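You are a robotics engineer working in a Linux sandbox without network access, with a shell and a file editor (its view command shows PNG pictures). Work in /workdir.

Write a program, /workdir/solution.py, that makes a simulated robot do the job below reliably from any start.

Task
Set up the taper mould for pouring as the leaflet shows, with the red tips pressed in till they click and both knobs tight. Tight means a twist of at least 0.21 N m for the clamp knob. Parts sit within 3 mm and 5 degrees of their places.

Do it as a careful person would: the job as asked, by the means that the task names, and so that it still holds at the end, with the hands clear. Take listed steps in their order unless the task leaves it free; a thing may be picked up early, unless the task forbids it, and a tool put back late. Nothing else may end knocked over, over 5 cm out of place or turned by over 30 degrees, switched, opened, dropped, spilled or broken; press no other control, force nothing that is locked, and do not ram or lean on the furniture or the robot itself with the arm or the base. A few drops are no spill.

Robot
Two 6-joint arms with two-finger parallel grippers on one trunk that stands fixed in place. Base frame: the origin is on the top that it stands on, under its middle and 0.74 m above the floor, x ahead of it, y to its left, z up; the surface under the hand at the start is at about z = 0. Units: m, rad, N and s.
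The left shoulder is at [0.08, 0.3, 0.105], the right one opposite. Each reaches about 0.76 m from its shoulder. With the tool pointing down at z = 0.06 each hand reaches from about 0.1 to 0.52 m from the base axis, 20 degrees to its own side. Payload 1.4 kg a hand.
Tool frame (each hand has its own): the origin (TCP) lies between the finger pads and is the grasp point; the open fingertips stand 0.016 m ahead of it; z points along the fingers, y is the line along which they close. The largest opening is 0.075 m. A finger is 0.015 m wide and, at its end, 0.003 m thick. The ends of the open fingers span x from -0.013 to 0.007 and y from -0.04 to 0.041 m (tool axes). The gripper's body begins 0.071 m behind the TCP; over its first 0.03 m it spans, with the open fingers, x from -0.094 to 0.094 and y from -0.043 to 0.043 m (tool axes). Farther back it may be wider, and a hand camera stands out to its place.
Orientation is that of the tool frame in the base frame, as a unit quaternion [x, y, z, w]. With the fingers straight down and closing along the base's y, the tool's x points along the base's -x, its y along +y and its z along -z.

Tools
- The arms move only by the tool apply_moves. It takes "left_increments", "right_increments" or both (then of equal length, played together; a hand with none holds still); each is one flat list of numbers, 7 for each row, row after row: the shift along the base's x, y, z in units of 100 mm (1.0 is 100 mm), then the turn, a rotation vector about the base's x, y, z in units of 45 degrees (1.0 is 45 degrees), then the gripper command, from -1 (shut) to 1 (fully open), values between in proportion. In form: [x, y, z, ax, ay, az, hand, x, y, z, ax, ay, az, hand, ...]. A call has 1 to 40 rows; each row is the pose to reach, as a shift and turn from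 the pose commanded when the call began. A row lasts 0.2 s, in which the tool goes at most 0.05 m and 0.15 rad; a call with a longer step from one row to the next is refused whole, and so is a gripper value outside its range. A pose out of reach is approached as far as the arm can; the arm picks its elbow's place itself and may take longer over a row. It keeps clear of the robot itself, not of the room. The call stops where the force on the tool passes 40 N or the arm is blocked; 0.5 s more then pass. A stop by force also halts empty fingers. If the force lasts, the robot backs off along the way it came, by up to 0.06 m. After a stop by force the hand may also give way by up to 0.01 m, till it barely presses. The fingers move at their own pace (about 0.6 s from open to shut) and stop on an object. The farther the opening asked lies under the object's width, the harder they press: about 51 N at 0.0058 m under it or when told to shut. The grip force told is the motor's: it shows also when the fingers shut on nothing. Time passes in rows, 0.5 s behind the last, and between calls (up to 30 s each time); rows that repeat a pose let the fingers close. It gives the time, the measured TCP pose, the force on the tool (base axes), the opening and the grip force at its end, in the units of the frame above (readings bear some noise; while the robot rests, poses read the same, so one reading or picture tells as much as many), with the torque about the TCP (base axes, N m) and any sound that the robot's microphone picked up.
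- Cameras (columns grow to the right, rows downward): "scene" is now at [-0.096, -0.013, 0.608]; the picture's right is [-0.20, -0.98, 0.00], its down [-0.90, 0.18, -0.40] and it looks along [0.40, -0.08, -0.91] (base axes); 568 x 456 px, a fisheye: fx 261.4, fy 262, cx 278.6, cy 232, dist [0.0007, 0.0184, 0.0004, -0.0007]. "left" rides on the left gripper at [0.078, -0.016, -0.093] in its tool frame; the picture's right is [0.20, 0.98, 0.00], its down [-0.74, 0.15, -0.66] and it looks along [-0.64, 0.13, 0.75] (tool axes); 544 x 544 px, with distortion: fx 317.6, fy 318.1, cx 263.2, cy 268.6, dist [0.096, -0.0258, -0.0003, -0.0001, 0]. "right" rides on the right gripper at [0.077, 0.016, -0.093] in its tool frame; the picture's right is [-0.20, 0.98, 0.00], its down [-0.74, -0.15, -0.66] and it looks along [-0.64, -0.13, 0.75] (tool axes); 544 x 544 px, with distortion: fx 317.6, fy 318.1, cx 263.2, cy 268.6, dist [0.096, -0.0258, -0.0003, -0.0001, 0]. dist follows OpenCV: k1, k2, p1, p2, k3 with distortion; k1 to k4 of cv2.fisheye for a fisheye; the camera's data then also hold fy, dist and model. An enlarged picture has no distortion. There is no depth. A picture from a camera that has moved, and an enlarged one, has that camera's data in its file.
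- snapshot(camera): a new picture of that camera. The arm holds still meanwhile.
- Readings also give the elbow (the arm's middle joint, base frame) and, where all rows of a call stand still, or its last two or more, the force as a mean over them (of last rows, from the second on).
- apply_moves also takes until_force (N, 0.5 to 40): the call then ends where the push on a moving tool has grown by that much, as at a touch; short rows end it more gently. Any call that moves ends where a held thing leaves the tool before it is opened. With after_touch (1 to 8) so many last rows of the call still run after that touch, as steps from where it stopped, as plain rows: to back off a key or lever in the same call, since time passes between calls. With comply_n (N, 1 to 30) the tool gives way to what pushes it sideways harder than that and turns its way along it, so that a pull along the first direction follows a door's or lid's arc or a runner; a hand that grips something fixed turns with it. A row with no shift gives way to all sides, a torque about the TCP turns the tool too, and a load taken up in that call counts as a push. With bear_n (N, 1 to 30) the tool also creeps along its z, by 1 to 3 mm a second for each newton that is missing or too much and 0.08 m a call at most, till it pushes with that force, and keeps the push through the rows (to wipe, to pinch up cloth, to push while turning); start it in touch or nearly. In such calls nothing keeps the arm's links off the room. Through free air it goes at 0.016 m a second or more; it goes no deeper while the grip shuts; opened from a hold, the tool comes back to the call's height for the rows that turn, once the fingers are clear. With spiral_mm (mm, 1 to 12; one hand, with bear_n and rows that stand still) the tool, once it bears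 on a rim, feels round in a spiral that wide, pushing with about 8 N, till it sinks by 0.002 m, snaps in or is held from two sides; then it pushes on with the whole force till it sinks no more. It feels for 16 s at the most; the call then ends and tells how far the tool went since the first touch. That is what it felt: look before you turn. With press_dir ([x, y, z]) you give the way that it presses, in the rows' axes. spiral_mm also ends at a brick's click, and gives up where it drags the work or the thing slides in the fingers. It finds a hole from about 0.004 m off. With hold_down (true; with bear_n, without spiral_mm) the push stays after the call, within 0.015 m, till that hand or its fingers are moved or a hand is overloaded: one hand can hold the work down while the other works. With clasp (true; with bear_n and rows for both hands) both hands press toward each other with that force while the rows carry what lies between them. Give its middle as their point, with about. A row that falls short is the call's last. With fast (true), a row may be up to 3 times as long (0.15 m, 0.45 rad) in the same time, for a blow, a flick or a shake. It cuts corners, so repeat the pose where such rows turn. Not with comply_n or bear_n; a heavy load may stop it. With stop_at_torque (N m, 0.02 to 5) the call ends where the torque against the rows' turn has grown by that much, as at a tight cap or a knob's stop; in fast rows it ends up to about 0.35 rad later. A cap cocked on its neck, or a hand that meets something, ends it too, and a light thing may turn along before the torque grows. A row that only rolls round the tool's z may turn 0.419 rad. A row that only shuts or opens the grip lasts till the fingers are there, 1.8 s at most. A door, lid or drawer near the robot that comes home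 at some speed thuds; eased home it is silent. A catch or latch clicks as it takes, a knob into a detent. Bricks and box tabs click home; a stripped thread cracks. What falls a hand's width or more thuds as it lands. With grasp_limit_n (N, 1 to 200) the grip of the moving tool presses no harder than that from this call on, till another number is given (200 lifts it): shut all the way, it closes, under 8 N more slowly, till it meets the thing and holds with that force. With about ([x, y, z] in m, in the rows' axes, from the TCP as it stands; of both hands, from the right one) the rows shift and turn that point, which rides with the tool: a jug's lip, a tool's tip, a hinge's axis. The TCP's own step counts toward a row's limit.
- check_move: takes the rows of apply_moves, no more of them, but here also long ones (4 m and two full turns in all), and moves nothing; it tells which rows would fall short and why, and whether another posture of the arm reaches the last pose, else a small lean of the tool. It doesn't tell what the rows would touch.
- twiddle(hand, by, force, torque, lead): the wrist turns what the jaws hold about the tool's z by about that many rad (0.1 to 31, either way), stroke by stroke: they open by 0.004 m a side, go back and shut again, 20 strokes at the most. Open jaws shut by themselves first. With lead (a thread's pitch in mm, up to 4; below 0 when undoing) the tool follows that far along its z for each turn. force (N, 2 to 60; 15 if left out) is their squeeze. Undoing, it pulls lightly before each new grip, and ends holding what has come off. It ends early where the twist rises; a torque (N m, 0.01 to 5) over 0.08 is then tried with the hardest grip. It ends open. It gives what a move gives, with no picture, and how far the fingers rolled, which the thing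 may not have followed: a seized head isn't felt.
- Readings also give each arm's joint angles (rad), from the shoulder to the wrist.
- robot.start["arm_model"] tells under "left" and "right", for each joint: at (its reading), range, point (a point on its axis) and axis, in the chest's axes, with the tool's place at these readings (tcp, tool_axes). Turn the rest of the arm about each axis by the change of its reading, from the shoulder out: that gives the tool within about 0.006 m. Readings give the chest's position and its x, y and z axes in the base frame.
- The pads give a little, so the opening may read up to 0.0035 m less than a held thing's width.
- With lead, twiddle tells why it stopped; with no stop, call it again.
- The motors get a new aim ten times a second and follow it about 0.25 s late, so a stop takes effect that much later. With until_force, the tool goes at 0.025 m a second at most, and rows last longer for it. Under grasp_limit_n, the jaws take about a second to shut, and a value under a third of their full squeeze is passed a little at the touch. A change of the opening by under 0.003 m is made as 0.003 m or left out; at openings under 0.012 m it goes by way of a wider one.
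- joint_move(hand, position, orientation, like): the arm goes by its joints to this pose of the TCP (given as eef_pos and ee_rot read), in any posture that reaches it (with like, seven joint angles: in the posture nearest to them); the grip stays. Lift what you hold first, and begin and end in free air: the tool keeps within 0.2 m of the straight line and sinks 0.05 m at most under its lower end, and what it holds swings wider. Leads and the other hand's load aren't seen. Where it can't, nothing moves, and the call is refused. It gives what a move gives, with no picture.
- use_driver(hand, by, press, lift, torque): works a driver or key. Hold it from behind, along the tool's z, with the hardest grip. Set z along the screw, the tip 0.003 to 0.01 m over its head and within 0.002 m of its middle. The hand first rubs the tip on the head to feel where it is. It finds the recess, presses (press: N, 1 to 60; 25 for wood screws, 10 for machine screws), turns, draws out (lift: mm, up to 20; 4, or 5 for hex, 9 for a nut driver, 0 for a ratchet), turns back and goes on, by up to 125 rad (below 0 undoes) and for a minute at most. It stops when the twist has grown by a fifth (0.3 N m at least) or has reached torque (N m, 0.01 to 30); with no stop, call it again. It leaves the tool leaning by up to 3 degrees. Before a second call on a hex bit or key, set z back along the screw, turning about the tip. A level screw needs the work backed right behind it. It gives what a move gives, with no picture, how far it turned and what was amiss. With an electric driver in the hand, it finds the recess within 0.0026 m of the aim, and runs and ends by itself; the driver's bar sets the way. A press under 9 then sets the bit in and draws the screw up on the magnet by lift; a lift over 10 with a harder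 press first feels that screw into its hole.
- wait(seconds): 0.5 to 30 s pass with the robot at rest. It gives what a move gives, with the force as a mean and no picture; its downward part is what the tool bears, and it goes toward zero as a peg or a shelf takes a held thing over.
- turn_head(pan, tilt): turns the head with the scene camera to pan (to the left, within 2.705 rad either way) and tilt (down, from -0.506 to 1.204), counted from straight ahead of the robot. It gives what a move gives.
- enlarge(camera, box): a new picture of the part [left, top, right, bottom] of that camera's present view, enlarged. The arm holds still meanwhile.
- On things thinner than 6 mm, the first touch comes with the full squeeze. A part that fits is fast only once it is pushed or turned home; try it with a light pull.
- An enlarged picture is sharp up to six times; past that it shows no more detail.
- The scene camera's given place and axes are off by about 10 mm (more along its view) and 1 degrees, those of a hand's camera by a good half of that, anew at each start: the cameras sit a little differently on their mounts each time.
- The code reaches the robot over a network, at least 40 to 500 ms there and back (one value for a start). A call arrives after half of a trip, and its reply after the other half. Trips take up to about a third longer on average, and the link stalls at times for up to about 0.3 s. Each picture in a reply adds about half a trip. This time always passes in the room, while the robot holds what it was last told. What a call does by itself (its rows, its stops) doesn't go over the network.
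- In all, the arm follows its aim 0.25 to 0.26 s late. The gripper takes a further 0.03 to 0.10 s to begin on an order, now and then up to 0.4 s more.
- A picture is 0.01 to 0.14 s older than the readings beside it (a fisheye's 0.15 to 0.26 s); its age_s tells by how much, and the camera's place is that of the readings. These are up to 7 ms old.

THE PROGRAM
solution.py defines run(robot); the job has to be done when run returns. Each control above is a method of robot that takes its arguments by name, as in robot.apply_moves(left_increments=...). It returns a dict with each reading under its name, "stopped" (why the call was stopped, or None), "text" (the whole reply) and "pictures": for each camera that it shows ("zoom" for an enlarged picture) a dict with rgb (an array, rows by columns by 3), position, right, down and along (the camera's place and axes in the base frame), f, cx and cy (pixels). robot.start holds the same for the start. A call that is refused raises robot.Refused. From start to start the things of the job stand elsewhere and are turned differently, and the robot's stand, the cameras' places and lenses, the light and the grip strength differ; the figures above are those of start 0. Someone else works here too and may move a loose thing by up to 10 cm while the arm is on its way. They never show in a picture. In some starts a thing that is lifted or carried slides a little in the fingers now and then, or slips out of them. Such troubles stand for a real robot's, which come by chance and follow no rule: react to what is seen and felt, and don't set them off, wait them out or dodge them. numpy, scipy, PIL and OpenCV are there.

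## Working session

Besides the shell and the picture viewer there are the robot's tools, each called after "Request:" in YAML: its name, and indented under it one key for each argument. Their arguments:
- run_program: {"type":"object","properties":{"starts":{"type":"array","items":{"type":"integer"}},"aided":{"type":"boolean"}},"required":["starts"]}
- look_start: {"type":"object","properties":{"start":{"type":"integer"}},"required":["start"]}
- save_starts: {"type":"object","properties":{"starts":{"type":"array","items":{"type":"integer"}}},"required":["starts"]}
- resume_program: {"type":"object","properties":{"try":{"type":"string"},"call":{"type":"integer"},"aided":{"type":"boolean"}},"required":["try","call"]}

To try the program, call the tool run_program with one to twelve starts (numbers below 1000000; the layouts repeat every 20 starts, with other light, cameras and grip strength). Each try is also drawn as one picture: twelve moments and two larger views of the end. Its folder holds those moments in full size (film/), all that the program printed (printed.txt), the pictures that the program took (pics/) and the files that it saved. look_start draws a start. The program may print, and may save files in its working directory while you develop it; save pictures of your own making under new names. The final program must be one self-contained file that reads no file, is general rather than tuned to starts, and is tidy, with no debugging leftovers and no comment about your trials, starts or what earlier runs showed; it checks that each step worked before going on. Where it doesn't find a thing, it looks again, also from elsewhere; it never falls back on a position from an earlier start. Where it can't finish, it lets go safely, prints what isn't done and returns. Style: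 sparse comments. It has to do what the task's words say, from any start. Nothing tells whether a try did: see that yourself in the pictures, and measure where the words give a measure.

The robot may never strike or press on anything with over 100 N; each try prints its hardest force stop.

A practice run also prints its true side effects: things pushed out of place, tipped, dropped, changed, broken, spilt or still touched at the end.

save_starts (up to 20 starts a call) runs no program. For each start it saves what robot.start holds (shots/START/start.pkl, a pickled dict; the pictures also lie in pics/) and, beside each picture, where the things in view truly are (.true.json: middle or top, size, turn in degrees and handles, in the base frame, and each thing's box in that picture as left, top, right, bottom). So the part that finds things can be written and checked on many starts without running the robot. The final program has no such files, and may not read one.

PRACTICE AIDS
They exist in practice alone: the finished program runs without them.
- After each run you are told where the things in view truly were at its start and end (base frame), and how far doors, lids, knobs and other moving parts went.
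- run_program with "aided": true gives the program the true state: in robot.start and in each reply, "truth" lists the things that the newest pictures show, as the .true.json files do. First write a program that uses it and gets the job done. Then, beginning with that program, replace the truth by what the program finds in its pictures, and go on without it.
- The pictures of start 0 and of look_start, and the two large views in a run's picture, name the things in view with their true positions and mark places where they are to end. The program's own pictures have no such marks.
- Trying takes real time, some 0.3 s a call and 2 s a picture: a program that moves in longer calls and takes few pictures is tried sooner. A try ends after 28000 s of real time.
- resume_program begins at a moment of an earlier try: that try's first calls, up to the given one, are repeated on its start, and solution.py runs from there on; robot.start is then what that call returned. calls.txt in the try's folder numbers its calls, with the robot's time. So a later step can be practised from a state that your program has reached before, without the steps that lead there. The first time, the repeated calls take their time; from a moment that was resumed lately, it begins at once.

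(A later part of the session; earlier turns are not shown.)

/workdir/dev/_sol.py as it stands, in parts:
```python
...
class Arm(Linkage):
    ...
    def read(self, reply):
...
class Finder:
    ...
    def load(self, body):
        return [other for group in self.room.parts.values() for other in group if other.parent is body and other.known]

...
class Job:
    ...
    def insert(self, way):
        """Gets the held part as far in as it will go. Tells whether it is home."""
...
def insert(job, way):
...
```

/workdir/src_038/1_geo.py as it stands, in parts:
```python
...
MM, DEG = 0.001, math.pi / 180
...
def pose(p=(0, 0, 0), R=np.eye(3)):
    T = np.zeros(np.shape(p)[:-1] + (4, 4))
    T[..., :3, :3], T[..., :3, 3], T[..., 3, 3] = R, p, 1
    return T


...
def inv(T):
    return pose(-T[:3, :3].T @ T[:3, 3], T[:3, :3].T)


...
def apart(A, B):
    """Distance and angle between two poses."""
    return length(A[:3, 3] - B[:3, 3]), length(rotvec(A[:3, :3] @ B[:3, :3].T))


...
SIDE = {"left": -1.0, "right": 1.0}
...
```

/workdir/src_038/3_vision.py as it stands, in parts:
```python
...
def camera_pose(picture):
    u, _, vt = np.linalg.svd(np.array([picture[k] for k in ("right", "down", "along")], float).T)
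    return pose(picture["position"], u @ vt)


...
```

```bash
cd /workdir/dev; cat > t_cam2.py <<'E'
import sys,pickle,glob,numpy as np
sys.path.insert(0,'/workdir')
exec(open('/workdir/src/1_geo.py').read())
exec(open('/workdir/src/2_parts.py').read())
exec(open('/workdir/src/3_vision.py').read())
np.set_printoptions(precision=2,suppress=True,linewidth=200)
D=[]
for run in sorted(glob.glob('/workdir/runs/038_start*')):
    f=open(run+'/log.pkl','rb'); tcp={}; mount={}
    while True:
        try: e=pickle.load(f)
        except EOFError: break
        r=e['r']
        for h in SIDE:
            if h+'_eef_pos' in r: tcp[h]=pose(r[h+'_eef_pos'],Rotation.from_quat(r[h+'_ee_rot']).as_matrix())
            if e['name']=='start': mount[h]=inv(tcp[h])@camera_pose(r['pictures'][h])
        if e['name']=='enlarge' and e['kw']['camera'] in SIDE:
            h=e['kw']['camera']; p=r['pictures']['zoom']
            T=camera_pose(p)@inv(mount[h]); d=apart(T,tcp[h]); D.append((d[0]/MM,d[1]/DEG))
            if d[0]>1.3*MM: print(run[-7:],e['n'],h,np.round((T[:3,3]-tcp[h][:3,3])/MM,1),'%.2f deg'%(d[1]/DEG))
D=np.array(D); print(len(D),np.percentile(D,[10,50,90,99],axis=0)); print({k:v for k,v in p.items()})
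E
python3 t_cam2.py
```

```text
start80 33 left [-0.8  2.1 -0.3] 0.18 deg
start80 36 left [0.7 3.1 0.5] 0.19 deg
start80 43 left [-1.   2.4 -0.3] 0.14 deg
start80 46 left [-0.3  2.8 -0. ] 0.18 deg
start80 49 left [-1.   1.1 -0.1] 0.20 deg
start80 303 right [-0.6  0.2 -1.4] 0.31 deg
start80 457 left [-1.7  1.  -0.5] 0.15 deg
start80 459 left [-1.   1.4 -0. ] 0.18 deg
start80 461 left [-1.3  1.2 -0.2] 0.18 deg
start80 464 left [-0.6  1.7  0.1] 0.21 deg
start80 467 left [-1.1  1.4 -0.4] 0.22 deg
start80 468 left [-1.1  1.4 -0.4] 0.22 deg
start80 483 left [-1.   1.5 -0. ] 0.18 deg
start80 484 left [-1.   1.5 -0. ] 0.18 deg
start80 487 left [-1.   1.1 -0. ] 0.18 deg
start80 568 right [-1.4  0.2 -0.2] 0.24 deg
start80 634 left [-0.6  2.4 -0.3] 0.15 deg
start80 636 left [-0.7  2.4  0. ] 0.28 deg
start80 638 left [-0.9  2.3  0. ] 0.14 deg
start80 641 left [-0.7  2.3 -0.1] 0.20 deg
start80 644 left [-0.9  2.  -0.3] 0.21 deg
start80 645 left [-0.9  2.  -0.3] 0.21 deg
start80 649 left [ 0.1  2.6 -0.3] 0.53 deg
start80 652 left [-0.7  2.2 -0.4] 0.25 deg
start80 653 left [-0.7  2.2 -0.4] 0.25 deg
start80 656 left [-1.1  2.4 -0.5] 0.14 deg
start80 662 right [-0.3  1.1 -1.1] 0.27 deg
start80 790 left [-1.3  1.6 -0.2] 0.20 deg
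start80 792 left [-1.   1.5 -0. ] 0.19 deg
start80 909 left [-1.1  1.  -0.5] 0.21 deg
start80 913 left [-0.9  1.2  0.1] 0.15 deg
start80 922 left [-0.6  2.4  0.2] 0.18 deg
start80 924 left [-0.7  2.  -0.2] 0.20 deg
start80 926 left [-1.   2.  -0.2] 0.17 deg
start80 929 left [-0.8  2.1  0.1] 0.15 deg
start80 932 left [-0.8  2.2 -0. ] 0.20 deg
start80 933 left [-0.8  2.2 -0. ] 0.20 deg
start80 937 left [-0.9  2.  -0.2] 0.27 deg
start80 940 left [-1.1  1.9  0. ] 0.14 deg
start80 941 left [-1.1  1.9  0.1] 0.14 deg
start80 944 left [-0.9  2.3  0.6] 0.34 deg
start82 34 left [-1.7  1.7 -1. ] 0.07 deg
start82 41 left [0.7 2.8 0.6] 0.31 deg
start82 47 left [2.4 0.9 0.6] 0.25 deg
start82 51 left [-0.5  2.9 -0.1] 0.16 deg
start82 82 left [ 1.2 -0.4 -0.5] 0.16 deg
start82 85 left [-1.4  0.7 -0.2] 0.21 deg
start82 86 left [-1.   1.3 -0.3] 0.14 deg
start82 98 left [-0.6  1.2 -0.3] 0.12 deg
start82 100 left [ 0.9  0.1 -0.9] 0.21 deg
start82 110 left [-0.9  1.3 -0.3] 0.11 deg
start82 111 left [-1.   1.3 -0.5] 0.08 deg
start82 119 left [-0.8  1.5 -0.3] 0.10 deg
start82 120 left [-0.8  1.5 -0.3] 0.10 deg
start82 123 left [-0.6  1.7 -0.1] 0.16 deg
start82 126 left [ 2.5  0.8 -0.5] 0.22 deg
start82 128 left [ 1.7  1.1 -0.3] 0.24 deg
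start82 130 left [ 2.1  0.8 -0.4] 0.23 deg
start82 133 left [ 1.7  1.4 -0.2] 0.25 deg
start82 137 left [-1.   1.4 -0.3] 0.14 deg
start82 138 left [-1.   1.4 -0.4] 0.14 deg
start82 146 left [-0.8  1.8 -0.2] 0.07 deg
start82 147 left [-0.8  1.8 -0.2] 0.07 deg
start82 150 left [-0.8  1.8 -0.2] 0.09 deg
start82 152 left [ 1.7  0.4 -0.4] 0.17 deg
start82 154 left [ 1.7  0.9 -0.2] 0.17 deg
start82 156 left [ 1.9  0.8 -0.4] 0.25 deg
start82 159 left [ 1.9  0.4 -0.3] 0.19 deg
start82 163 left [-0.9  2.5 -0.3] 0.11 deg
start82 164 left [-0.9  2.5 -0.4] 0.11 deg
start82 172 left [-0.8  2.3 -0.2] 0.16 deg
start82 173 left [-0.8  2.3 -0.2] 0.16 deg
start82 176 left [-0.6  2.4  0. ] 0.12 deg
start82 297 left [1.8 0.3 0.2] 0.20 deg
start82 299 left [1.9 0.2 0.2] 0.16 deg
start82 302 left [1.8 0.5 0. ] 0.25 deg
start82 376 left [ 1.8  0.4 -0.6] 0.27 deg
start82 378 left [ 1.9  0.3 -0.4] 0.23 deg
start82 381 left [ 2.   0.1 -0.5] 0.14 deg
start82 408 left [ 1.6  0.8 -0.5] 0.21 deg
start82 410 left [ 2.   0.4 -0.3] 0.22 deg
start82 412 left [ 1.9  0.3 -0.3] 0.17 deg
start82 415 left [ 1.9  0.5 -0.6] 0.17 deg
start82 418 left [-0.9  2.  -0.3] 0.17 deg
start82 419 left [-0.9  2.  -0.3] 0.17 deg
start82 433 left [-0.8  1.6 -0.4] 0.22 deg
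start82 434 left [-0.9  1.6 -0.4] 0.22 deg
start82 437 left [-0.6  2.2 -0.4] 0.14 deg
start82 443 left [-0.8  1.2 -0.2] 0.17 deg
start82 449 left [-0.6  1.8 -0.7] 0.15 deg
start82 450 left [-0.7  1.9 -0.7] 0.14 deg
start82 468 left [-1.   1.9 -0.3] 0.13 deg
start82 469 left [-1.   1.9 -0.3] 0.14 deg
start82 472 left [-0.7  1.8  0.1] 0.18 deg
start82 474 left [-0.8  1.1 -0.7] 0.07 deg
start82 484 left [-0.5  2.1 -0.3] 0.14 deg
start82 485 left [-0.5  2.1 -0.3] 0.14 deg
start82 500 left [-0.   2.1  0. ] 0.19 deg
start82 501 left [-0.   2.1  0. ] 0.19 deg
start82 504 left [-0.7  2.2 -0.5] 0.16 deg
start82 516 left [-0.5  2.  -0.1] 0.14 deg
start82 517 left [-0.5  2.  -0.1] 0.13 deg
start82 542 left [-0.5  2.3  0.1] 0.16 deg
start82 543 left [-0.5  2.3  0.1] 0.16 deg
start82 546 left [-0.1  2.3 -0.2] 0.18 deg
start82 555 left [ 1.8  0.8 -0.9] 0.17 deg
start82 557 left [ 1.7  0.2 -0.7] 0.28 deg
start82 559 left [ 1.7  0.3 -0.6] 0.17 deg
start82 562 left [ 1.8  0.4 -0.8] 0.15 deg
start82 566 left [-0.5  2.3 -0.8] 0.16 deg
start82 567 left [-0.5  2.3 -0.8] 0.16 deg
start82 571 left [-0.7  2.1 -0.2] 0.15 deg
start82 575 left [-0.6  2.1 -0.5] 0.03 deg
start82 576 left [-0.5  2.1 -0.5] 0.03 deg
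start82 579 left [-0.6  2.1 -0.5] 0.21 deg
start82 584 left [-0.7  2.  -0.4] 0.19 deg
start82 586 left [-0.8  1.4 -0.7] 0.15 deg
start82 588 left [-0.7  1.7 -0.4] 0.22 deg
start82 591 left [-0.8  1.9 -0.5] 0.11 deg
start82 621 left [ 1.3  0.2 -0.5] 0.12 deg
start82 622 left [ 2.4 -0.6 -0.5] 0.09 deg
start82 633 left [ 1.3 -0.2 -0.6] 0.15 deg
start82 634 left [ 1.3 -0.2 -0.6] 0.14 deg
start82 721 left [ 1.3 -0.2 -0.5] 0.21 deg
start82 722 left [ 1.3 -0.2 -0.5] 0.20 deg
start82 766 left [ 1.2 -0.1 -0.6] 0.16 deg
start82 767 left [ 1.2 -0.2 -0.6] 0.16 deg
start82 879 left [-1.2  0.3 -0.5] 0.04 deg
start82 889 left [-0.5  2.2 -0.2] 0.21 deg
start82 890 left [-0.5  2.2 -0.2] 0.20 deg
start82 894 left [-0.5  2.2 -0.4] 0.23 deg
start82 897 left [-0.4  2.  -0.4] 0.17 deg
start82 898 left [-0.4  2.  -0.4] 0.17 deg
start82 901 left [-0.6  2.2 -0.2] 0.21 deg
start82 906 left [-0.3  1.2 -1.9] 0.04 deg
start82 908 left [-0.6  0.9 -0.8] 0.11 deg
start82 910 left [-0.5  1.2 -0.8] 0.15 deg
start82 916 left [-0.4  1.  -0.9] 0.11 deg
start82 917 left [-0.4  1.  -0.9] 0.11 deg
start82 935 left [-0.5  1.1 -0.9] 0.20 deg
start82 959 right [-1.   0.9 -0. ] 0.21 deg
start82 960 right [-1.   0.9  0. ] 0.21 deg
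start82 1019 right [-1.1  0.6  0.5] 0.21 deg
start82 1022 right [-1.   0.6  0.5] 0.20 deg
start82 1100 right [0.3 0.3 1.7] 0.13 deg
start82 1101 right [0.3 0.3 1.8] 0.15 deg
start82 1104 right [ 0.  -0.1 -1.5] 0.30 deg
start82 1105 right [ 0.  -0.1 -1.5] 0.31 deg
start84 45 left [1.5 0.5 0.4] 0.27 deg
start84 49 left [0.7 1.3 0.6] 0.34 deg
start84 70 right [-1.2  0.6 -0.3] 0.41 deg
start84 148 left [-0.4  1.7 -0.1] 0.26 deg
start84 150 left [-0.   1.4  0.1] 0.12 deg
start84 153 left [0.2 1.3 0.1] 0.11 deg
start84 156 left [ 0.1  1.7 -0.4] 0.13 deg
start84 157 left [ 0.1  2.2 -0.8] 0.14 deg
start84 337 right [-1.1  1.2 -0.3] 0.15 deg
start84 378 left [ 0.4  0.1 -2.5] 0.78 deg
start84 380 left [ 1.2 -0.1 -0.5] 0.21 deg
start84 484 left [ 0.   1.5 -0.2] 0.16 deg
start84 485 left [ 0.   1.5 -0.2] 0.16 deg
start84 533 left [0.1 1.5 0.1] 0.14 deg
start84 534 left [0.1 1.5 0.1] 0.14 deg
start84 609 left [ 1.  -0.3 -0.8] 0.15 deg
start84 630 left [-0.2  1.3 -0.4] 0.15 deg
start84 634 left [ 0.3  1.3 -0.2] 0.21 deg
start88 55 left [2.8 1.2 0.8] 0.15 deg
start88 64 left [ 2.  -1.2  0.7] 0.11 deg
start88 65 left [ 2.  -1.2  0.7] 0.09 deg
start88 68 left [ 0.3 -0.2 -1.9] 0.16 deg
start88 71 left [ 0.1  1.7 -1.3] 0.27 deg
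start88 77 left [2.8 1.7 0.6] 0.18 deg
start88 81 left [ 2.2 -0.7  0.5] 0.16 deg
start88 85 left [ 0.3  2.  -0.1] 0.15 deg
start88 89 right [-0.3 -0.7 -1.2] 0.34 deg
start88 108 left [ 1.3 -1.3 -0.5] 0.12 deg
start88 110 left [ 1.4 -1.2 -0.8] 0.07 deg
start88 112 left [ 1.4 -1.  -1. ] 0.14 deg
start88 115 left [ 1.4 -1.2 -0.7] 0.14 deg
start88 133 left [ 1.7 -1.4 -0.5] 0.14 deg
start88 135 left [ 1.7 -1.7 -0.4] 0.17 deg
start88 138 left [ 2.  -0.8  0.1] 0.26 deg
start88 142 left [ 0.3  1.2 -0.3] 0.18 deg
start88 150 left [ 0.3  1.4 -0.2] 0.19 deg
start88 151 left [ 0.3  1.4 -0.2] 0.19 deg
start88 154 left [-0.2  1.5  0.2] 0.18 deg
start88 156 left [ 1.5 -1.4 -0.6] 0.11 deg
start88 158 left [ 2.1 -1.  -0.3] 0.12 deg
start88 161 left [ 1.9 -1.2 -0.5] 0.15 deg
start88 164 left [ 0.4  2.3 -0.3] 0.16 deg
start88 165 left [ 0.6  2.8 -1.6] 0.26 deg
start88 173 left [-0.1  1.7 -0.3] 0.12 deg
start88 174 left [-0.1  1.7 -0.3] 0.12 deg
start88 177 left [-0.1  1.5 -0.4] 0.10 deg
start88 179 left [-0.2  1.3 -0.4] 0.10 deg
start88 181 left [-0.2  1.3 -0.6] 0.13 deg
start88 184 left [-0.   1.5 -0.7] 0.14 deg
start88 187 left [ 1.2  1.9 -0.5] 0.05 deg
start88 188 left [ 1.3  1.9 -1.1] 0.19 deg
start88 196 left [ 1.   2.4 -0.6] 0.11 deg
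start88 197 left [ 1.   2.4 -0.6] 0.11 deg
start88 200 left [ 0.8  2.2 -0.3] 0.12 deg
start88 368 left [ 1.1 -1.  -1. ] 0.13 deg
start88 370 left [ 1.4 -1.3 -0.6] 0.13 deg
start88 373 left [ 1.7 -1.6 -0.8] 0.06 deg
start88 400 left [ 0.8 -1.3 -1.8] 0.09 deg
start88 402 left [ 1.4 -1.  -0.9] 0.13 deg
start88 404 left [ 1.1 -1.2 -0.5] 0.15 deg
start88 407 left [ 1.2 -1.3 -0.5] 0.14 deg
start88 410 left [ 0.2  1.5 -1.1] 0.15 deg
start88 411 left [ 0.2  1.5 -1.1] 0.15 deg
start88 428 left [ 0.4  1.7 -0.3] 0.11 deg
start88 429 left [ 0.4  1.7 -0.3] 0.11 deg
start88 432 left [ 0.3  1.9 -0.6] 0.17 deg
start88 434 left [ 1.4 -1.1 -0.6] 0.07 deg
start88 436 left [ 1.4 -1.3 -0.8] 0.14 deg
start88 439 left [ 1.6 -1.1  0.5] 0.19 deg
start88 442 left [-0.4  1.2 -0.7] 0.05 deg
start88 443 left [-0.   1.4 -0.8] 0.07 deg
start88 460 left [ 0.7  2.4 -0.7] 0.23 deg
start88 461 left [ 0.7  2.4 -0.7] 0.23 deg
start88 464 left [ 0.1  1.8 -0.6] 0.13 deg
start88 466 left [ 1.8 -1.1 -1.2] 0.10 deg
start88 468 left [ 2. -1. -1.] 0.12 deg
start88 471 left [ 1.7 -0.9 -0.8] 0.13 deg
start88 474 left [ 0.4  2.  -0.7] 0.22 deg
start88 475 left [ 0.4  2.  -0.8] 0.19 deg
start88 493 left [ 0.6  1.9 -0.9] 0.16 deg
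start88 494 left [ 0.6  1.9 -0.9] 0.16 deg
start88 497 left [ 1.   1.8 -0.8] 0.09 deg
start88 507 left [ 0.3  1.7 -0.8] 0.17 deg
start88 508 left [ 0.3  1.7 -0.7] 0.17 deg
start88 525 left [ 0.4  1.8 -0.6] 0.19 deg
start88 526 left [ 0.3  1.8 -0.6] 0.19 deg
start88 529 left [ 0.6  1.7 -0.8] 0.11 deg
start88 538 left [ 0.6  2.3 -0.7] 0.23 deg
start88 540 left [ 0.8  2.  -1. ] 0.18 deg
start88 543 left [ 0.8  1.9 -0.7] 0.05 deg
start88 546 left [ 0.6  1.9 -0.9] 0.13 deg
start88 547 left [ 0.5  1.9 -0.9] 0.13 deg
start88 551 left [ 0.4  1.8 -1.4] 0.11 deg
start88 553 left [ 0.2  2.  -0.6] 0.14 deg
start88 555 left [ 0.3  2.  -0.9] 0.09 deg
start88 558 left [ 0.5  2.2 -0.9] 0.14 deg
start88 559 left [ 0.5  2.2 -1. ] 0.14 deg
start88 562 left [ 0.5  1.9 -0.9] 0.17 deg
start88 567 left [-0.1  1.4 -0.9] 0.13 deg
start88 569 left [ 0.1  1.7 -0.9] 0.14 deg
start88 571 left [ 0.1  1.7 -0.7] 0.15 deg
start88 574 left [-0.   1.6 -1.1] 0.15 deg
start88 603 left [ 1.2 -1.3 -1.1] 0.13 deg
start88 604 left [ 1.2 -1.3 -0.9] 0.14 deg
start88 615 left [ 1.5 -1.1 -0.8] 0.10 deg
start88 616 left [ 1.5 -1.1 -0.8] 0.10 deg
start88 627 left [ 1.7 -0.9 -1.1] 0.30 deg
start88 628 left [ 1.7 -0.9 -1. ] 0.29 deg
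start88 706 left [-1.3 -0.5 -2.4] 0.26 deg
start88 715 left [ 1.6 -1.  -1.1] 0.20 deg
start88 716 left [ 1.7 -1.  -1.1] 0.20 deg
start88 881 left [-0.   0.8 -1.5] 0.16 deg
start88 884 left [ 0.3  0.8 -1.4] 0.19 deg
start88 887 left [ 0.5  0.7 -1.2] 0.15 deg
start88 890 left [ 0.2  0.2 -1.6] 0.16 deg
start88 891 left [ 0.2  0.2 -1.6] 0.16 deg
start88 905 left [ 0.2  0.6 -1.4] 0.08 deg
start88 906 left [ 0.2  0.6 -1.4] 0.08 deg
start88 909 left [-0.4  0.9 -1.2] 0.17 deg
start88 975 right [-0.7  1.1  0.4] 0.19 deg
start91 33 left [ 0.7  2.  -0.7] 0.23 deg
start91 36 left [-0.2 -0.4 -1.3] 0.09 deg
start91 40 left [3.3 0.7 0.6] 0.30 deg
start91 43 left [-0.4  1.1 -1.4] 0.19 deg
start91 46 left [ 2.6 -1.1  0.6] 0.23 deg
start91 49 left [ 0.2  1.4 -0.9] 0.32 deg
start91 72 left [ 1.7 -2.1 -0.9] 0.16 deg
start91 74 left [ 1.7 -1.9 -0.4] 0.11 deg
start91 77 left [ 0.9 -1.8 -0.4] 0.15 deg
start91 80 left [ 0.   1.6 -1.3] 0.40 deg
start91 81 left [ 0.8  1.2 -1.4] 0.20 deg
start91 88 left [ 0.2  1.7 -0.3] 0.15 deg
start91 89 left [ 0.2  1.7 -0.3] 0.15 deg
start91 92 left [ 0.5  1.8 -0.3] 0.14 deg
start91 94 left [ 1.4  2.2 -0.7] 0.21 deg
start91 96 left [ 1.4  2.  -0.5] 0.21 deg
start91 99 left [ 1.8  2.1 -0.8] 0.17 deg
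start91 102 left [ 0.9  2.2 -0.6] 0.19 deg
start91 103 left [ 1.   2.1 -0.4] 0.15 deg
start91 113 left [ 1.3  2.  -0.3] 0.11 deg
start91 114 left [ 1.3  2.  -0.3] 0.11 deg
start91 117 left [ 0.9  1.7 -0.6] 0.21 deg
start91 205 left [ 1.1  1.8 -0.4] 0.19 deg
start91 206 left [ 1.1  1.9 -0.4] 0.20 deg
start91 214 left [ 0.9  1.9 -0.8] 0.16 deg
start91 215 left [ 0.9  1.9 -0.8] 0.15 deg
start91 218 left [ 1.4  2.  -0. ] 0.24 deg
start91 224 left [ 3.4  0.4 -1. ] 0.14 deg
start91 226 left [ 3.8  0.1 -1.2] 0.23 deg
start91 229 left [ 3.2 -0.1 -1.3] 0.26 deg
start91 232 left [ 1.8  2.1 -1. ] 0.18 deg
start91 233 left [ 1.8  2.1 -1.1] 0.19 deg
start91 241 left [ 1.6  1.9 -1. ] 0.21 deg
start91 242 left [ 1.6  1.9 -1. ] 0.20 deg
start91 245 left [ 1.4  1.9 -0.6] 0.13 deg
start91 366 left [ 0.6 -1.4 -1. ] 0.08 deg
start91 368 left [ 0.8 -1.4 -0.7] 0.12 deg
start91 371 left [ 0.8 -1.6 -0.2] 0.10 deg
start91 374 left [ 0.3  1.3 -0.8] 0.17 deg
start91 375 left [ 0.3  1.3 -0.8] 0.18 deg
start91 391 left [ 0.4  1.6 -1. ] 0.19 deg
start91 392 left [ 0.4  1.6 -1. ] 0.19 deg
start91 395 left [ 0.7  1.6 -1. ] 0.13 deg
start91 397 left [ 0.6 -1.5 -1. ] 0.15 deg
start91 399 left [ 0.6 -1.1 -0.7] 0.13 deg
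start91 402 left [ 0.8 -1.6 -0.8] 0.16 deg
start91 405 left [ 1.4  1.9 -0.8] 0.21 deg
start91 406 left [ 1.4  1.9 -0.8] 0.21 deg
start91 421 left [ 1.3  1.7 -1.2] 0.17 deg
start91 422 left [ 1.3  1.7 -1.2] 0.17 deg
start91 425 left [ 1.   1.9 -0.7] 0.19 deg
start91 427 left [ 0.5  1.4 -1.3] 0.16 deg
start91 429 left [ 1.2  1.  -1.5] 0.09 deg
start91 431 left [ 0.6  1.8 -1.3] 0.22 deg
start91 434 left [ 1.   1.4 -1.3] 0.11 deg
start91 437 left [ 1.4  1.9 -1.4] 0.25 deg
start91 438 left [ 1.3  1.9 -1.4] 0.25 deg
start91 452 left [ 1.5  1.8 -1.4] 0.15 deg
start91 453 left [ 1.5  1.8 -1.4] 0.15 deg
start91 456 left [ 1.9  1.9 -1.3] 0.25 deg
start91 458 left [-0.1  1.9 -2.2] 0.12 deg
start91 460 left [ 1.2  1.1 -1.1] 0.15 deg
start91 462 left [ 0.8  1.6 -1.3] 0.15 deg
start91 465 left [ 0.9  1.5 -1.2] 0.13 deg
start91 468 left [ 1.7  1.9 -1.9] 0.25 deg
start91 469 left [ 1.7  1.9 -1.9] 0.26 deg
start91 486 left [ 1.6  1.9 -1.3] 0.20 deg
start91 487 left [ 1.6  1.9 -1.2] 0.21 deg
start91 490 left [ 1.5  1.6 -1.2] 0.18 deg
start91 496 left [ 1.3  0.3 -2.2] 0.12 deg
start91 498 left [ 1.3  0.4 -2. ] 0.22 deg
start91 501 left [ 1.4  0.2 -2.1] 0.15 deg
start91 679 left [ 3.8 -0.1 -0.6] 0.19 deg
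start91 863 left [ 3.7 -0.2 -0.5] 0.17 deg
start91 959 left [ 4.   0.  -0.8] 0.30 deg
start91 1134 left [ 3.7  0.2 -0.7] 0.24 deg
start91 1280 left [ 3.8 -0.3 -0.3] 0.12 deg
start91 1600 left [ 3.6  0.2 -0.6] 0.22 deg
start92 54 left [ 0.3  1.6 -0.3] 0.08 deg
start92 57 left [ 1.3 -1.1  0.8] 0.09 deg
start92 61 left [2.3 1.1 0.7] 0.12 deg
start92 64 left [ 0.5  2.  -0.9] 0.25 deg
start92 70 left [-0.3  0.4 -2. ] 0.04 deg
< truncated lines 352-768 >
...1.5 -0.7 -0.9] 0.06 deg
start95 605 left [ 1.6 -0.9 -0.9] 0.06 deg
start95 616 left [ 1.3 -1.1 -0.7] 0.13 deg
start95 617 left [ 1.4 -1.2 -0.7] 0.12 deg
start95 626 left [ 1.1  2.2 -0.4] 0.13 deg
start95 628 left [ 0.9  2.  -0.4] 0.24 deg
start95 630 left [ 0.9  2.  -0.3] 0.14 deg
start95 633 left [ 1.   1.9 -0.3] 0.22 deg
start95 636 left [ 0.2  1.1 -0.6] 0.11 deg
start95 637 left [ 0.2  1.2 -0.6] 0.11 deg
start95 866 left [ 0.9  2.3 -0.2] 0.09 deg
start95 868 left [ 0.6  2.1 -0.7] 0.14 deg
start95 870 left [ 1.  2. -0.] 0.17 deg
start95 873 left [ 1.3  2.  -0.1] 0.17 deg
start95 876 left [ 0.6  2.1 -0.2] 0.15 deg
start95 877 left [ 0.6  2.1 -0.2] 0.15 deg
start95 881 left [ 0.6  1.9 -0.2] 0.12 deg
start95 883 left [ 0.9  2.1 -0.2] 0.12 deg
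start95 885 left [ 0.7  2.1 -0.1] 0.22 deg
start95 886 left [ 0.8  2.  -0.1] 0.22 deg
start95 889 left [ 1.   2.  -0.3] 0.15 deg
start97 55 left [ 2.7 -1.2 -0.1] 0.21 deg
start97 59 left [-0.5 -2.   0.2] 0.10 deg
start97 65 left [1.7 0.3 0.3] 0.15 deg
start97 68 left [ 1.7 -2.3  0.6] 0.11 deg
start97 71 left [ 1.   0.8 -1.5] 0.17 deg
start97 74 left [ 1.5 -2.8  0.4] 0.11 deg
start97 75 left [ 1.5 -2.8  0.4] 0.12 deg
start97 133 left [1.5 0.5 0.3] 0.16 deg
start97 134 left [1.5 0.5 0.3] 0.18 deg
start97 143 left [ 1.4  0.3 -0.1] 0.16 deg
start97 144 left [ 1.4  0.3 -0.1] 0.16 deg
start97 147 left [1.5 0.4 0.3] 0.19 deg
start97 150 left [ 0.7 -3.2 -0.2] 0.18 deg
start97 152 left [ 0.8 -3.1 -0.2] 0.16 deg
start97 154 left [ 0.8 -3.  -0.3] 0.21 deg
start97 157 left [ 0.8 -3.  -0.5] 0.18 deg
start97 161 left [1.7 0.2 0.2] 0.10 deg
start97 162 left [1.7 0.2 0.2] 0.10 deg
start97 170 left [ 1.5  0.4 -0.1] 0.17 deg
start97 171 left [ 1.5  0.4 -0.1] 0.17 deg
start97 174 left [ 1.4  0.3 -0.1] 0.19 deg
start97 176 left [-0.1 -1.9 -0.1] 0.07 deg
start97 178 left [-0.4 -2.3 -0.3] 0.14 deg
start97 181 left [-0.2 -2.2 -0.3] 0.17 deg
start97 184 left [ 1.8 -0.1  0.1] 0.21 deg
start97 185 left [ 1.8 -0.1  0.1] 0.21 deg
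start97 193 left [ 1.9 -0.1 -0.1] 0.16 deg
start97 194 left [ 1.9 -0.1 -0.1] 0.16 deg
start97 197 left [ 1.8 -0.1 -0. ] 0.14 deg
start97 243 left [-0.7 -1.9  0.1] 0.09 deg
start97 245 left [-0.  -1.9  0.4] 0.15 deg
start97 247 left [-0.5 -1.7  0.1] 0.04 deg
start97 250 left [-0.5 -2.   0.1] 0.12 deg
start97 417 left [-0.5 -1.9 -0.3] 0.04 deg
start97 419 left [-0.1 -2.  -0.6] 0.10 deg
start97 421 left [-0.2 -1.9 -0.5] 0.18 deg
start97 424 left [-0.5 -1.8 -0.4] 0.10 deg
start97 454 left [-0.6 -1.5 -0.5] 0.13 deg
start97 456 left [-0.7 -1.3 -0.2] 0.08 deg
start97 458 left [-0.7 -1.6 -0.2] 0.11 deg
start97 461 left [-0.5 -1.4 -0.3] 0.13 deg
start97 464 left [ 1.7  0.4 -0. ] 0.21 deg
start97 465 left [ 1.7  0.4 -0. ] 0.21 deg
start97 483 left [ 1.7  0.4 -0.3] 0.18 deg
start97 484 left [ 1.8  0.4 -0.3] 0.18 deg
start97 487 left [1.3 0.2 0.1] 0.15 deg
start97 490 left [-0.3 -1.5 -0.2] 0.14 deg
start97 492 left [-0.7 -1.3 -0.6] 0.12 deg
start97 497 left [-0.6 -1.2 -0.4] 0.13 deg
start97 500 left [ 1.7  0.2 -0.2] 0.20 deg
start97 501 left [ 1.7  0.2 -0.2] 0.20 deg
start97 519 left [ 1.6  0.1 -0.2] 0.14 deg
start97 520 left [ 1.6  0.1 -0.2] 0.15 deg
start97 523 left [ 1.8  0.3 -0.3] 0.16 deg
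start97 525 left [-0.5 -1.3 -0.4] 0.12 deg
start97 527 left [-0.7 -1.7 -0.6] 0.17 deg
start97 529 left [-0.5 -1.4 -0.3] 0.12 deg
start97 532 left [-0.6 -1.6 -0.1] 0.10 deg
start97 535 left [ 2.1  0.2 -0.4] 0.25 deg
start97 536 left [ 2.1  0.2 -0.5] 0.25 deg
start97 551 left [ 2.1  0.  -0.1] 0.25 deg
start97 552 left [ 2.  -0.1 -0.1] 0.27 deg
start97 555 left [ 2.1  0.1 -0.2] 0.17 deg
start97 567 left [ 1.7  0.1 -0.2] 0.22 deg
start97 568 left [ 1.6  0.1 -0.3] 0.22 deg
start97 582 left [ 1.  -0.9 -0.5] 0.20 deg
start97 583 left [ 1.1 -0.6 -0.4] 0.17 deg
start97 586 left [ 1.8  0.2 -0.2] 0.27 deg
start97 595 left [-0.3 -2.3 -0.5] 0.18 deg
start97 597 left [-0.2 -2.4 -0.8] 0.11 deg
start97 599 left [-0.3 -2.2 -0.6] 0.14 deg
start97 602 left [-0.2 -2.3 -0.4] 0.17 deg
start97 605 left [ 2.1 -0.1 -0.1] 0.19 deg
start97 606 left [ 2.1 -0.1 -0.2] 0.19 deg
start97 610 left [ 2.   0.2 -0.1] 0.20 deg
start97 612 left [ 2.   0.2 -0.4] 0.18 deg
start97 616 left [ 1.5 -0.  -0.4] 0.16 deg
start97 617 left [ 1.5 -0.  -0.5] 0.17 deg
start97 620 left [ 1.8  0.  -0.4] 0.23 deg
start97 704 right [-0.2  0.3 -3.2] 0.35 deg
start98 48 left [-2.1 -0.1 -0.1] 0.16 deg
start98 51 left [-2.4  1.8 -0.7] 0.17 deg
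start98 55 left [-1.7  2.5 -0.3] 0.13 deg
start98 59 left [-1.8 -0.3  0.3] 0.07 deg
start98 62 left [-0.1  1.8 -0.5] 0.16 deg
start98 79 right [ 0.1 -0.7 -1.4] 0.16 deg
start98 87 left [0.2 1.4 0.1] 0.03 deg
start98 116 left [0.2 1.3 0.3] 0.13 deg
start98 119 left [-2.7  0.6  0.4] 0.20 deg
start98 120 left [-2.8  0.5  0.3] 0.16 deg
start98 128 left [-2.8  0.2  0.3] 0.12 deg
start98 129 left [-2.8  0.2  0.3] 0.12 deg
start98 132 left [-2.2  0.3  0.5] 0.19 deg
start98 135 left [-0.1  1.5  0.1] 0.06 deg
start98 137 left [-0.2  2.1  0. ] 0.08 deg
start98 140 left [-0.1  2.   0.1] 0.10 deg
start98 144 left [-2.4 -0.3  0.1] 0.11 deg
start98 145 left [-2.5 -0.3  0.1] 0.11 deg
start98 153 left [-2.1 -0.1  0.2] 0.11 deg
start98 154 left [-2.1 -0.1  0.2] 0.11 deg
start98 157 left [-2.1 -0.3  0. ] 0.17 deg
start98 160 left [-1.5  2.1  0.4] 0.17 deg
start98 162 left [-1.8  2.3  0.2] 0.11 deg
start98 165 left [-2.   2.3  0.1] 0.13 deg
start98 169 left [-2.  -0.2  0.3] 0.18 deg
start98 170 left [-2.  -0.2  0.3] 0.18 deg
start98 177 left [-2.  -0.3  0.4] 0.14 deg
start98 178 left [-2.  -0.3  0.4] 0.14 deg
start98 181 left [-2.3 -0.2  0.5] 0.14 deg
start98 227 left [-1.7  2.2 -0.2] 0.10 deg
start98 229 left [-2.2  1.9  0. ] 0.09 deg
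start98 232 left [-2.4  1.9 -0.2] 0.16 deg
start98 358 left [-0.1  1.4  0.1] 0.16 deg
start98 360 left [-0.3  1.8 -0.1] 0.15 deg
start98 363 left [0.1 1.7 0.2] 0.09 deg
start98 389 left [-0.1  1.6  0.4] 0.05 deg
start98 391 left [-0.3  2.   0.5] 0.10 deg
start98 393 left [-0.2  1.6  0.4] 0.08 deg
start98 396 left [0.  1.7 0.3] 0.11 deg
start98 400 left [-2.2 -0.5  0.6] 0.12 deg
start98 401 left [-2.2 -0.4  0.6] 0.12 deg
start98 416 left [-1.8  0.7  0.7] 0.22 deg
start98 417 left [-1.8  0.6  0.7] 0.21 deg
start98 420 left [-2.1  0.3  0.6] 0.10 deg
start98 423 left [-0.1  1.6  0.6] 0.10 deg
start98 425 left [-0.1  1.4  0.2] 0.08 deg
start98 428 left [-0.2  1.7  0.5] 0.06 deg
start98 432 left [-2.3  0.2  0.7] 0.18 deg
start98 433 left [-2.3  0.3  0.7] 0.17 deg
start98 451 left [-2.1  0.1  0.5] 0.20 deg
start98 452 left [-2.   0.1  0.5] 0.19 deg
start98 455 left [-2.3  0.1  0.4] 0.10 deg
start98 458 left [-0.4  1.7  0.3] 0.07 deg
start98 460 left [-0.1  1.6  0.5] 0.11 deg
start98 462 left [-0.3  1.7  0.5] 0.07 deg
start98 465 left [-0.2  2.1  0.5] 0.05 deg
start98 468 left [-2.1 -0.1  0.6] 0.17 deg
start98 469 left [-2.1 -0.1  0.6] 0.17 deg
start98 488 left [-2.1 -0.3  0.5] 0.07 deg
start98 489 left [-2.1 -0.3  0.5] 0.07 deg
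start98 492 left [-2.   0.1  0.7] 0.11 deg
start98 496 left [-0.   1.2  0.5] 0.11 deg
start98 502 left [-2.1 -0.1  0.5] 0.14 deg
start98 503 left [-2.1 -0.1  0.5] 0.14 deg
start98 519 left [-2.3  0.   0.6] 0.12 deg
start98 520 left [-2.3  0.   0.6] 0.12 deg
start98 523 left [-2.3 -0.1  0.5] 0.05 deg
start98 532 left [-0.5  2.1  0.5] 0.11 deg
start98 534 left [-0.8  2.3  0.2] 0.04 deg
start98 537 left [-0.6  2.   0.5] 0.14 deg
start98 541 left [-2.1 -0.   0.6] 0.25 deg
start98 542 left [-2.1 -0.   0.6] 0.25 deg
start98 546 left [-2.2  0.2  0.4] 0.10 deg
start98 548 left [-2.1 -0.   0.4] 0.15 deg
start98 551 left [-2.2 -0.2  0.5] 0.17 deg
start98 552 left [-2.2 -0.2  0.5] 0.17 deg
start98 555 left [-2.2 -0.   0.9] 0.10 deg
start99 56 left [-0.9 -0.9  0.3] 0.26 deg
start99 62 left [-2.4  0.5 -1.1] 0.22 deg
start99 68 left [-1.9 -1.  -0.7] 0.16 deg
start99 74 left [-2.8 -0.2 -0.9] 0.21 deg
start99 75 left [-2.8 -0.2 -0.9] 0.22 deg
start99 99 left [-1.1  0.9 -0.5] 0.19 deg
start99 101 left [-1.1  1.   0.4] 0.18 deg
start99 103 left [-1.2  0.4 -1.3] 0.26 deg
start99 106 left [-1.   0.9  0.4] 0.18 deg
start99 124 left [-1.5  1.3 -0.4] 0.40 deg
start99 126 left [-1.2  0.8 -0.3] 0.09 deg
start99 128 left [-1.1  1.2  0.3] 0.20 deg
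start99 131 left [-1.3  1.3  0.2] 0.17 deg
start99 134 left [-0.7 -1.3  0.2] 0.14 deg
start99 135 left [-0.8 -1.3  0.2] 0.14 deg
start99 143 left [-0.5 -1.3  0.1] 0.07 deg
start99 144 left [-0.5 -1.3  0.1] 0.07 deg
start99 149 left [-1.   0.9 -0.3] 0.12 deg
start99 151 left [-0.8  1.   0.3] 0.18 deg
start99 153 left [-0.6  1.2  0.5] 0.13 deg
start99 156 left [-1.   1.2  0.3] 0.12 deg
start99 159 left [ 0.1 -1.5  0.1] 0.11 deg
start99 160 left [ 0.1 -1.5  0. ] 0.11 deg
start99 170 left [-0.6 -1.4  0.1] 0.09 deg
start99 171 left [-0.6 -1.4  0.1] 0.09 deg
start99 174 left [-0.7 -1.5  0.2] 0.13 deg
start99 177 left [-2.4  0.7  0.3] 0.16 deg
start99 179 left [-2.6  0.6 -0.6] 0.08 deg
start99 181 left [-2.4  0.8  0.3] 0.21 deg
start99 184 left [-2.7  0.9  0.1] 0.12 deg
start99 188 left [-0.7 -1.5  0.1] 0.11 deg
start99 189 left [-0.7 -1.5  0.1] 0.11 deg
start99 197 left [-0.6 -1.4  0. ] 0.10 deg
start99 198 left [-0.7 -1.4  0. ] 0.10 deg
start99 203 left [-1.5  1.4  0.3] 0.17 deg
start99 205 left [-1.2  1.4  0.2] 0.11 deg
start99 208 left [-1.4  1.2  0.2] 0.16 deg
start99 211 left [-0.9  1.2 -0.1] 0.19 deg
start99 212 left [-0.9  1.3 -0.2] 0.19 deg
start99 220 left [-1.2  1.2  0.4] 0.22 deg
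start99 221 left [-1.2  1.2  0.4] 0.22 deg
start99 224 left [-1.   1.4  0.1] 0.22 deg
start99 246 left [-0.9 -1.6  0.7] 0.14 deg
start99 248 left [-1.  -1.1  0.6] 0.23 deg
start99 251 left [-0.8 -1.1  0.7] 0.18 deg
start99 254 left [-1.1 -1.3  0.4] 0.18 deg
start99 255 left [-1.1 -1.3  0.4] 0.18 deg
start99 259 left [-1.2 -1.2  0.2] 0.18 deg
start99 261 left [-1.2 -1.5  0.7] 0.16 deg
start99 268 left [-0.8 -1.1  0.5] 0.13 deg
start99 269 left [-0.8 -1.1  0.5] 0.13 deg
start99 272 left [-1.3 -1.3  1. ] 0.13 deg
start99 277 left [-1.2  0.7  0. ] 0.07 deg
start99 279 left [-1.3  1.5  0.6] 0.16 deg
start99 282 left [-1.1  0.8  0.7] 0.15 deg
start99 285 left [-1.1  0.9  0.4] 0.15 deg
start99 286 left [-0.9  1.   0.4] 0.17 deg
start99 308 left [-0.6  0.8  1. ] 0.19 deg
start99 310 left [-1.4  0.9  0.6] 0.12 deg
start99 312 left [-1.2  1.3  0.9] 0.17 deg
start99 315 left [-1.1  1.1  0.6] 0.13 deg
start99 318 left [-1.   1.3  0.9] 0.16 deg
start99 319 left [-1.   1.3  0.8] 0.16 deg
start99 334 left [-1.1  0.9  0.4] 0.21 deg
start99 335 left [-1.1  0.9  0.4] 0.21 deg
start99 338 left [-1.   0.8  0.9] 0.16 deg
start99 342 left [-0.9  1.2  0.5] 0.20 deg
start99 344 left [-0.9  1.  -0.1] 0.15 deg
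start99 347 left [-1.   1.1  0.4] 0.14 deg
start99 350 left [-0.8 -1.4  0.4] 0.13 deg
start99 351 left [-0.8 -1.5  0.4] 0.13 deg
start99 366 left [-0.7 -1.3  0.3] 0.19 deg
start99 367 left [-0.7 -1.3  0.3] 0.19 deg
start99 372 left [-0.9  1.   0.4] 0.15 deg
start99 374 left [-1.   1.4  0.7] 0.22 deg
start99 376 left [-0.7  1.3  0.2] 0.12 deg
start99 379 left [-1.   1.3  0.4] 0.17 deg
start99 382 left [-0.5 -1.4  0.4] 0.14 deg
start99 383 left [-0.6 -1.4  0.4] 0.14 deg
start99 399 left [-0.4 -1.4  0.5] 0.13 deg
start99 400 left [-0.4 -1.4  0.6] 0.13 deg
start99 403 left [-0.8 -1.   0.5] 0.13 deg
start99 407 left [-0.3  0.9  0.9] 0.14 deg
start99 415 left [-0.7 -1.5  0.3] 0.22 deg
start99 416 left [-0.7 -1.5  0.3] 0.22 deg
start99 431 left [-0.6 -1.3  0.2] 0.09 deg
start99 432 left [-0.6 -1.3  0.2] 0.09 deg
start99 435 left [-0.8 -1.2  0.1] 0.16 deg
start99 444 left [-1.5  1.   0.7] 0.22 deg
start99 446 left [-1.7  1.2  0.8] 0.20 deg
start99 448 left [-1.5  1.4  0.7] 0.09 deg
start99 451 left [-1.7  1.2  0.5] 0.23 deg
start99 455 left [-0.9 -1.2  0.5] 0.14 deg
start99 456 left [-1.  -1.2  0.5] 0.14 deg
start99 460 left [-1.1 -1.2  0.8] 0.06 deg
start99 464 left [-1.1 -1.4  0.3] 0.07 deg
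start99 465 left [-1.1 -1.4  0.3] 0.07 deg
start99 468 left [-0.7 -1.3  0.6] 0.16 deg
start99 501 left [-1.8  1.2  0.3] 0.13 deg
start99 502 left [-1.8  1.3  0.3] 0.14 deg
start99 513 left [-1.8  1.6  0.4] 0.10 deg
start99 514 left [-1.7  1.7  0.4] 0.10 deg
start99 525 left [-1.5  1.1  0.5] 0.31 deg
start99 526 left [-1.5  1.1  0.5] 0.31 deg
start99 612 left [-1.4  1.6  0.7] 0.20 deg
start99 613 left [-1.3  1.5  0.7] 0.20 deg
start99 767 left [-1.9  1.3  0.6] 0.23 deg
start99 769 left [-1.6  1.2  0.6] 0.16 deg
start99 772 left [-1.2  1.3  0.7] 0.19 deg
start99 776 left [-0.8 -1.   0.5] 0.22 deg
start99 777 left [-0.9 -1.1  0.5] 0.22 deg
start99 781 left [-1.2 -1.7  0.3] 0.04 deg
start99 783 left [-1.1 -1.5  0.3] 0.15 deg
start99 785 left [-0.8 -1.4  0.4] 0.19 deg
start99 787 left [-0.8 -1.4  0.1] 0.20 deg
start99 789 left [-1.2 -1.2  0.3] 0.20 deg
start99 790 left [-1.2 -1.2  0.3] 0.20 deg
start99 793 left [-1.2 -0.9  0.9] 0.18 deg
start99 808 left [-0.9  0.7  1.1] 0.19 deg
start99 809 left [-1.   0.7  1. ] 0.19 deg
start99 819 left [-0.6  0.8  1. ] 0.15 deg
start99 820 left [-0.6  0.9  1.1] 0.15 deg
start99 823 left [-0.8  0.6  0.9] 0.16 deg
start99 824 left [-0.8  0.7  0.9] 0.15 deg
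start99 834 left [-0.8  0.5  1. ] 0.06 deg
start99 835 left [-0.8  0.5  1. ] 0.06 deg
start99 856 left [-0.6  0.9  0.9] 0.18 deg
start99 857 left [-0.6  0.9  0.9] 0.17 deg
start99 861 left [-0.7  0.7  1.1] 0.15 deg
start99 862 left [-0.7  0.7  1.1] 0.14 deg
start99 871 left [-0.5  1.1  1. ] 0.18 deg
start99 872 left [-0.5  1.1  1. ] 0.18 deg
start99 940 left [-2.2 -0.7 -1.3] 0.20 deg
start99 941 left [-2.2 -0.7 -1.3] 0.21 deg
start99 951 left [-1.3  1.3 -0.7] 0.30 deg
start99 952 left [-1.3  1.3 -0.7] 0.29 deg
start99 953 left [-1.3  1.2 -0.6] 0.29 deg
start99 954 left [-1.3  1.1 -0.6] 0.29 deg
start99 955 left [-1.3  1.1 -0.6] 0.28 deg
start99 956 left [-1.3  1.1 -0.6] 0.28 deg
start99 958 left [-0.9 -0.7  0.7] 0.18 deg
start99 1015 left [-2.7 -0.1 -0.9] 0.20 deg
start99 1016 left [-2.7 -0.2 -0.9] 0.19 deg
start99 1026 left [-2.   1.2 -0.9] 0.12 deg
start99 1027 left [-2.   1.2 -0.9] 0.12 deg
start99 1028 left [-2.   1.1 -0.8] 0.12 deg
start99 1029 left [-1.8  1.  -0.8] 0.12 deg
start99 1030 left [-1.8  1.  -0.8] 0.12 deg
start99 1031 left [-1.8  1.  -0.8] 0.11 deg
start99 1032 left [-1.8  0.9 -0.8] 0.11 deg
start99 1033 left [-1.8  0.9 -0.8] 0.12 deg
start99 1035 left [-1.   1.1 -0.7] 0.12 deg
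start99 1036 left [-1.   1.1 -0.8] 0.11 deg
start99 1052 left [-1.1 -1.2 -1.3] 0.19 deg
start99 1053 left [-1.9 -1.1 -2.1] 0.39 deg
start99 1054 left [-2.  -1.1 -2.2] 0.40 deg
start99 1055 left [-2.  -1.1 -2.2] 0.41 deg
start99 1056 left [-2.  -1.1 -2.3] 0.42 deg
start99 1057 left [-2.  -1.1 -2.3] 0.42 deg
start99 1058 left [-2.  -1.  -2.3] 0.43 deg
start99 1059 left [-2.  -1.  -2.4] 0.44 deg
start99 1137 left [-2.3 -0.5  0.3] 0.09 deg
start99 1204 left [-1.2 -0.  -0.8] 0.42 deg
start99 1280 left [-1.7  0.9 -0.3] 0.23 deg
start99 1347 left [-1.7  0.9 -0.4] 0.18 deg
2775 [[0.32 0.07]
 [0.91 0.14]
 [2.29 0.23]
 [3.16 0.36]]
{'position': array([-0.09,  0.38,  0.17]), 'right': array([-0.96, -0.25,  0.11]), 'down': array([-0.21,  0.92,  0.34]), 'along': array([-0.18,  0.31, -0.93]), 'f': 705.8, 'cx': 192.2, 'cy': 576.2, 'age_s': 0.028, 'rgb': None}
```

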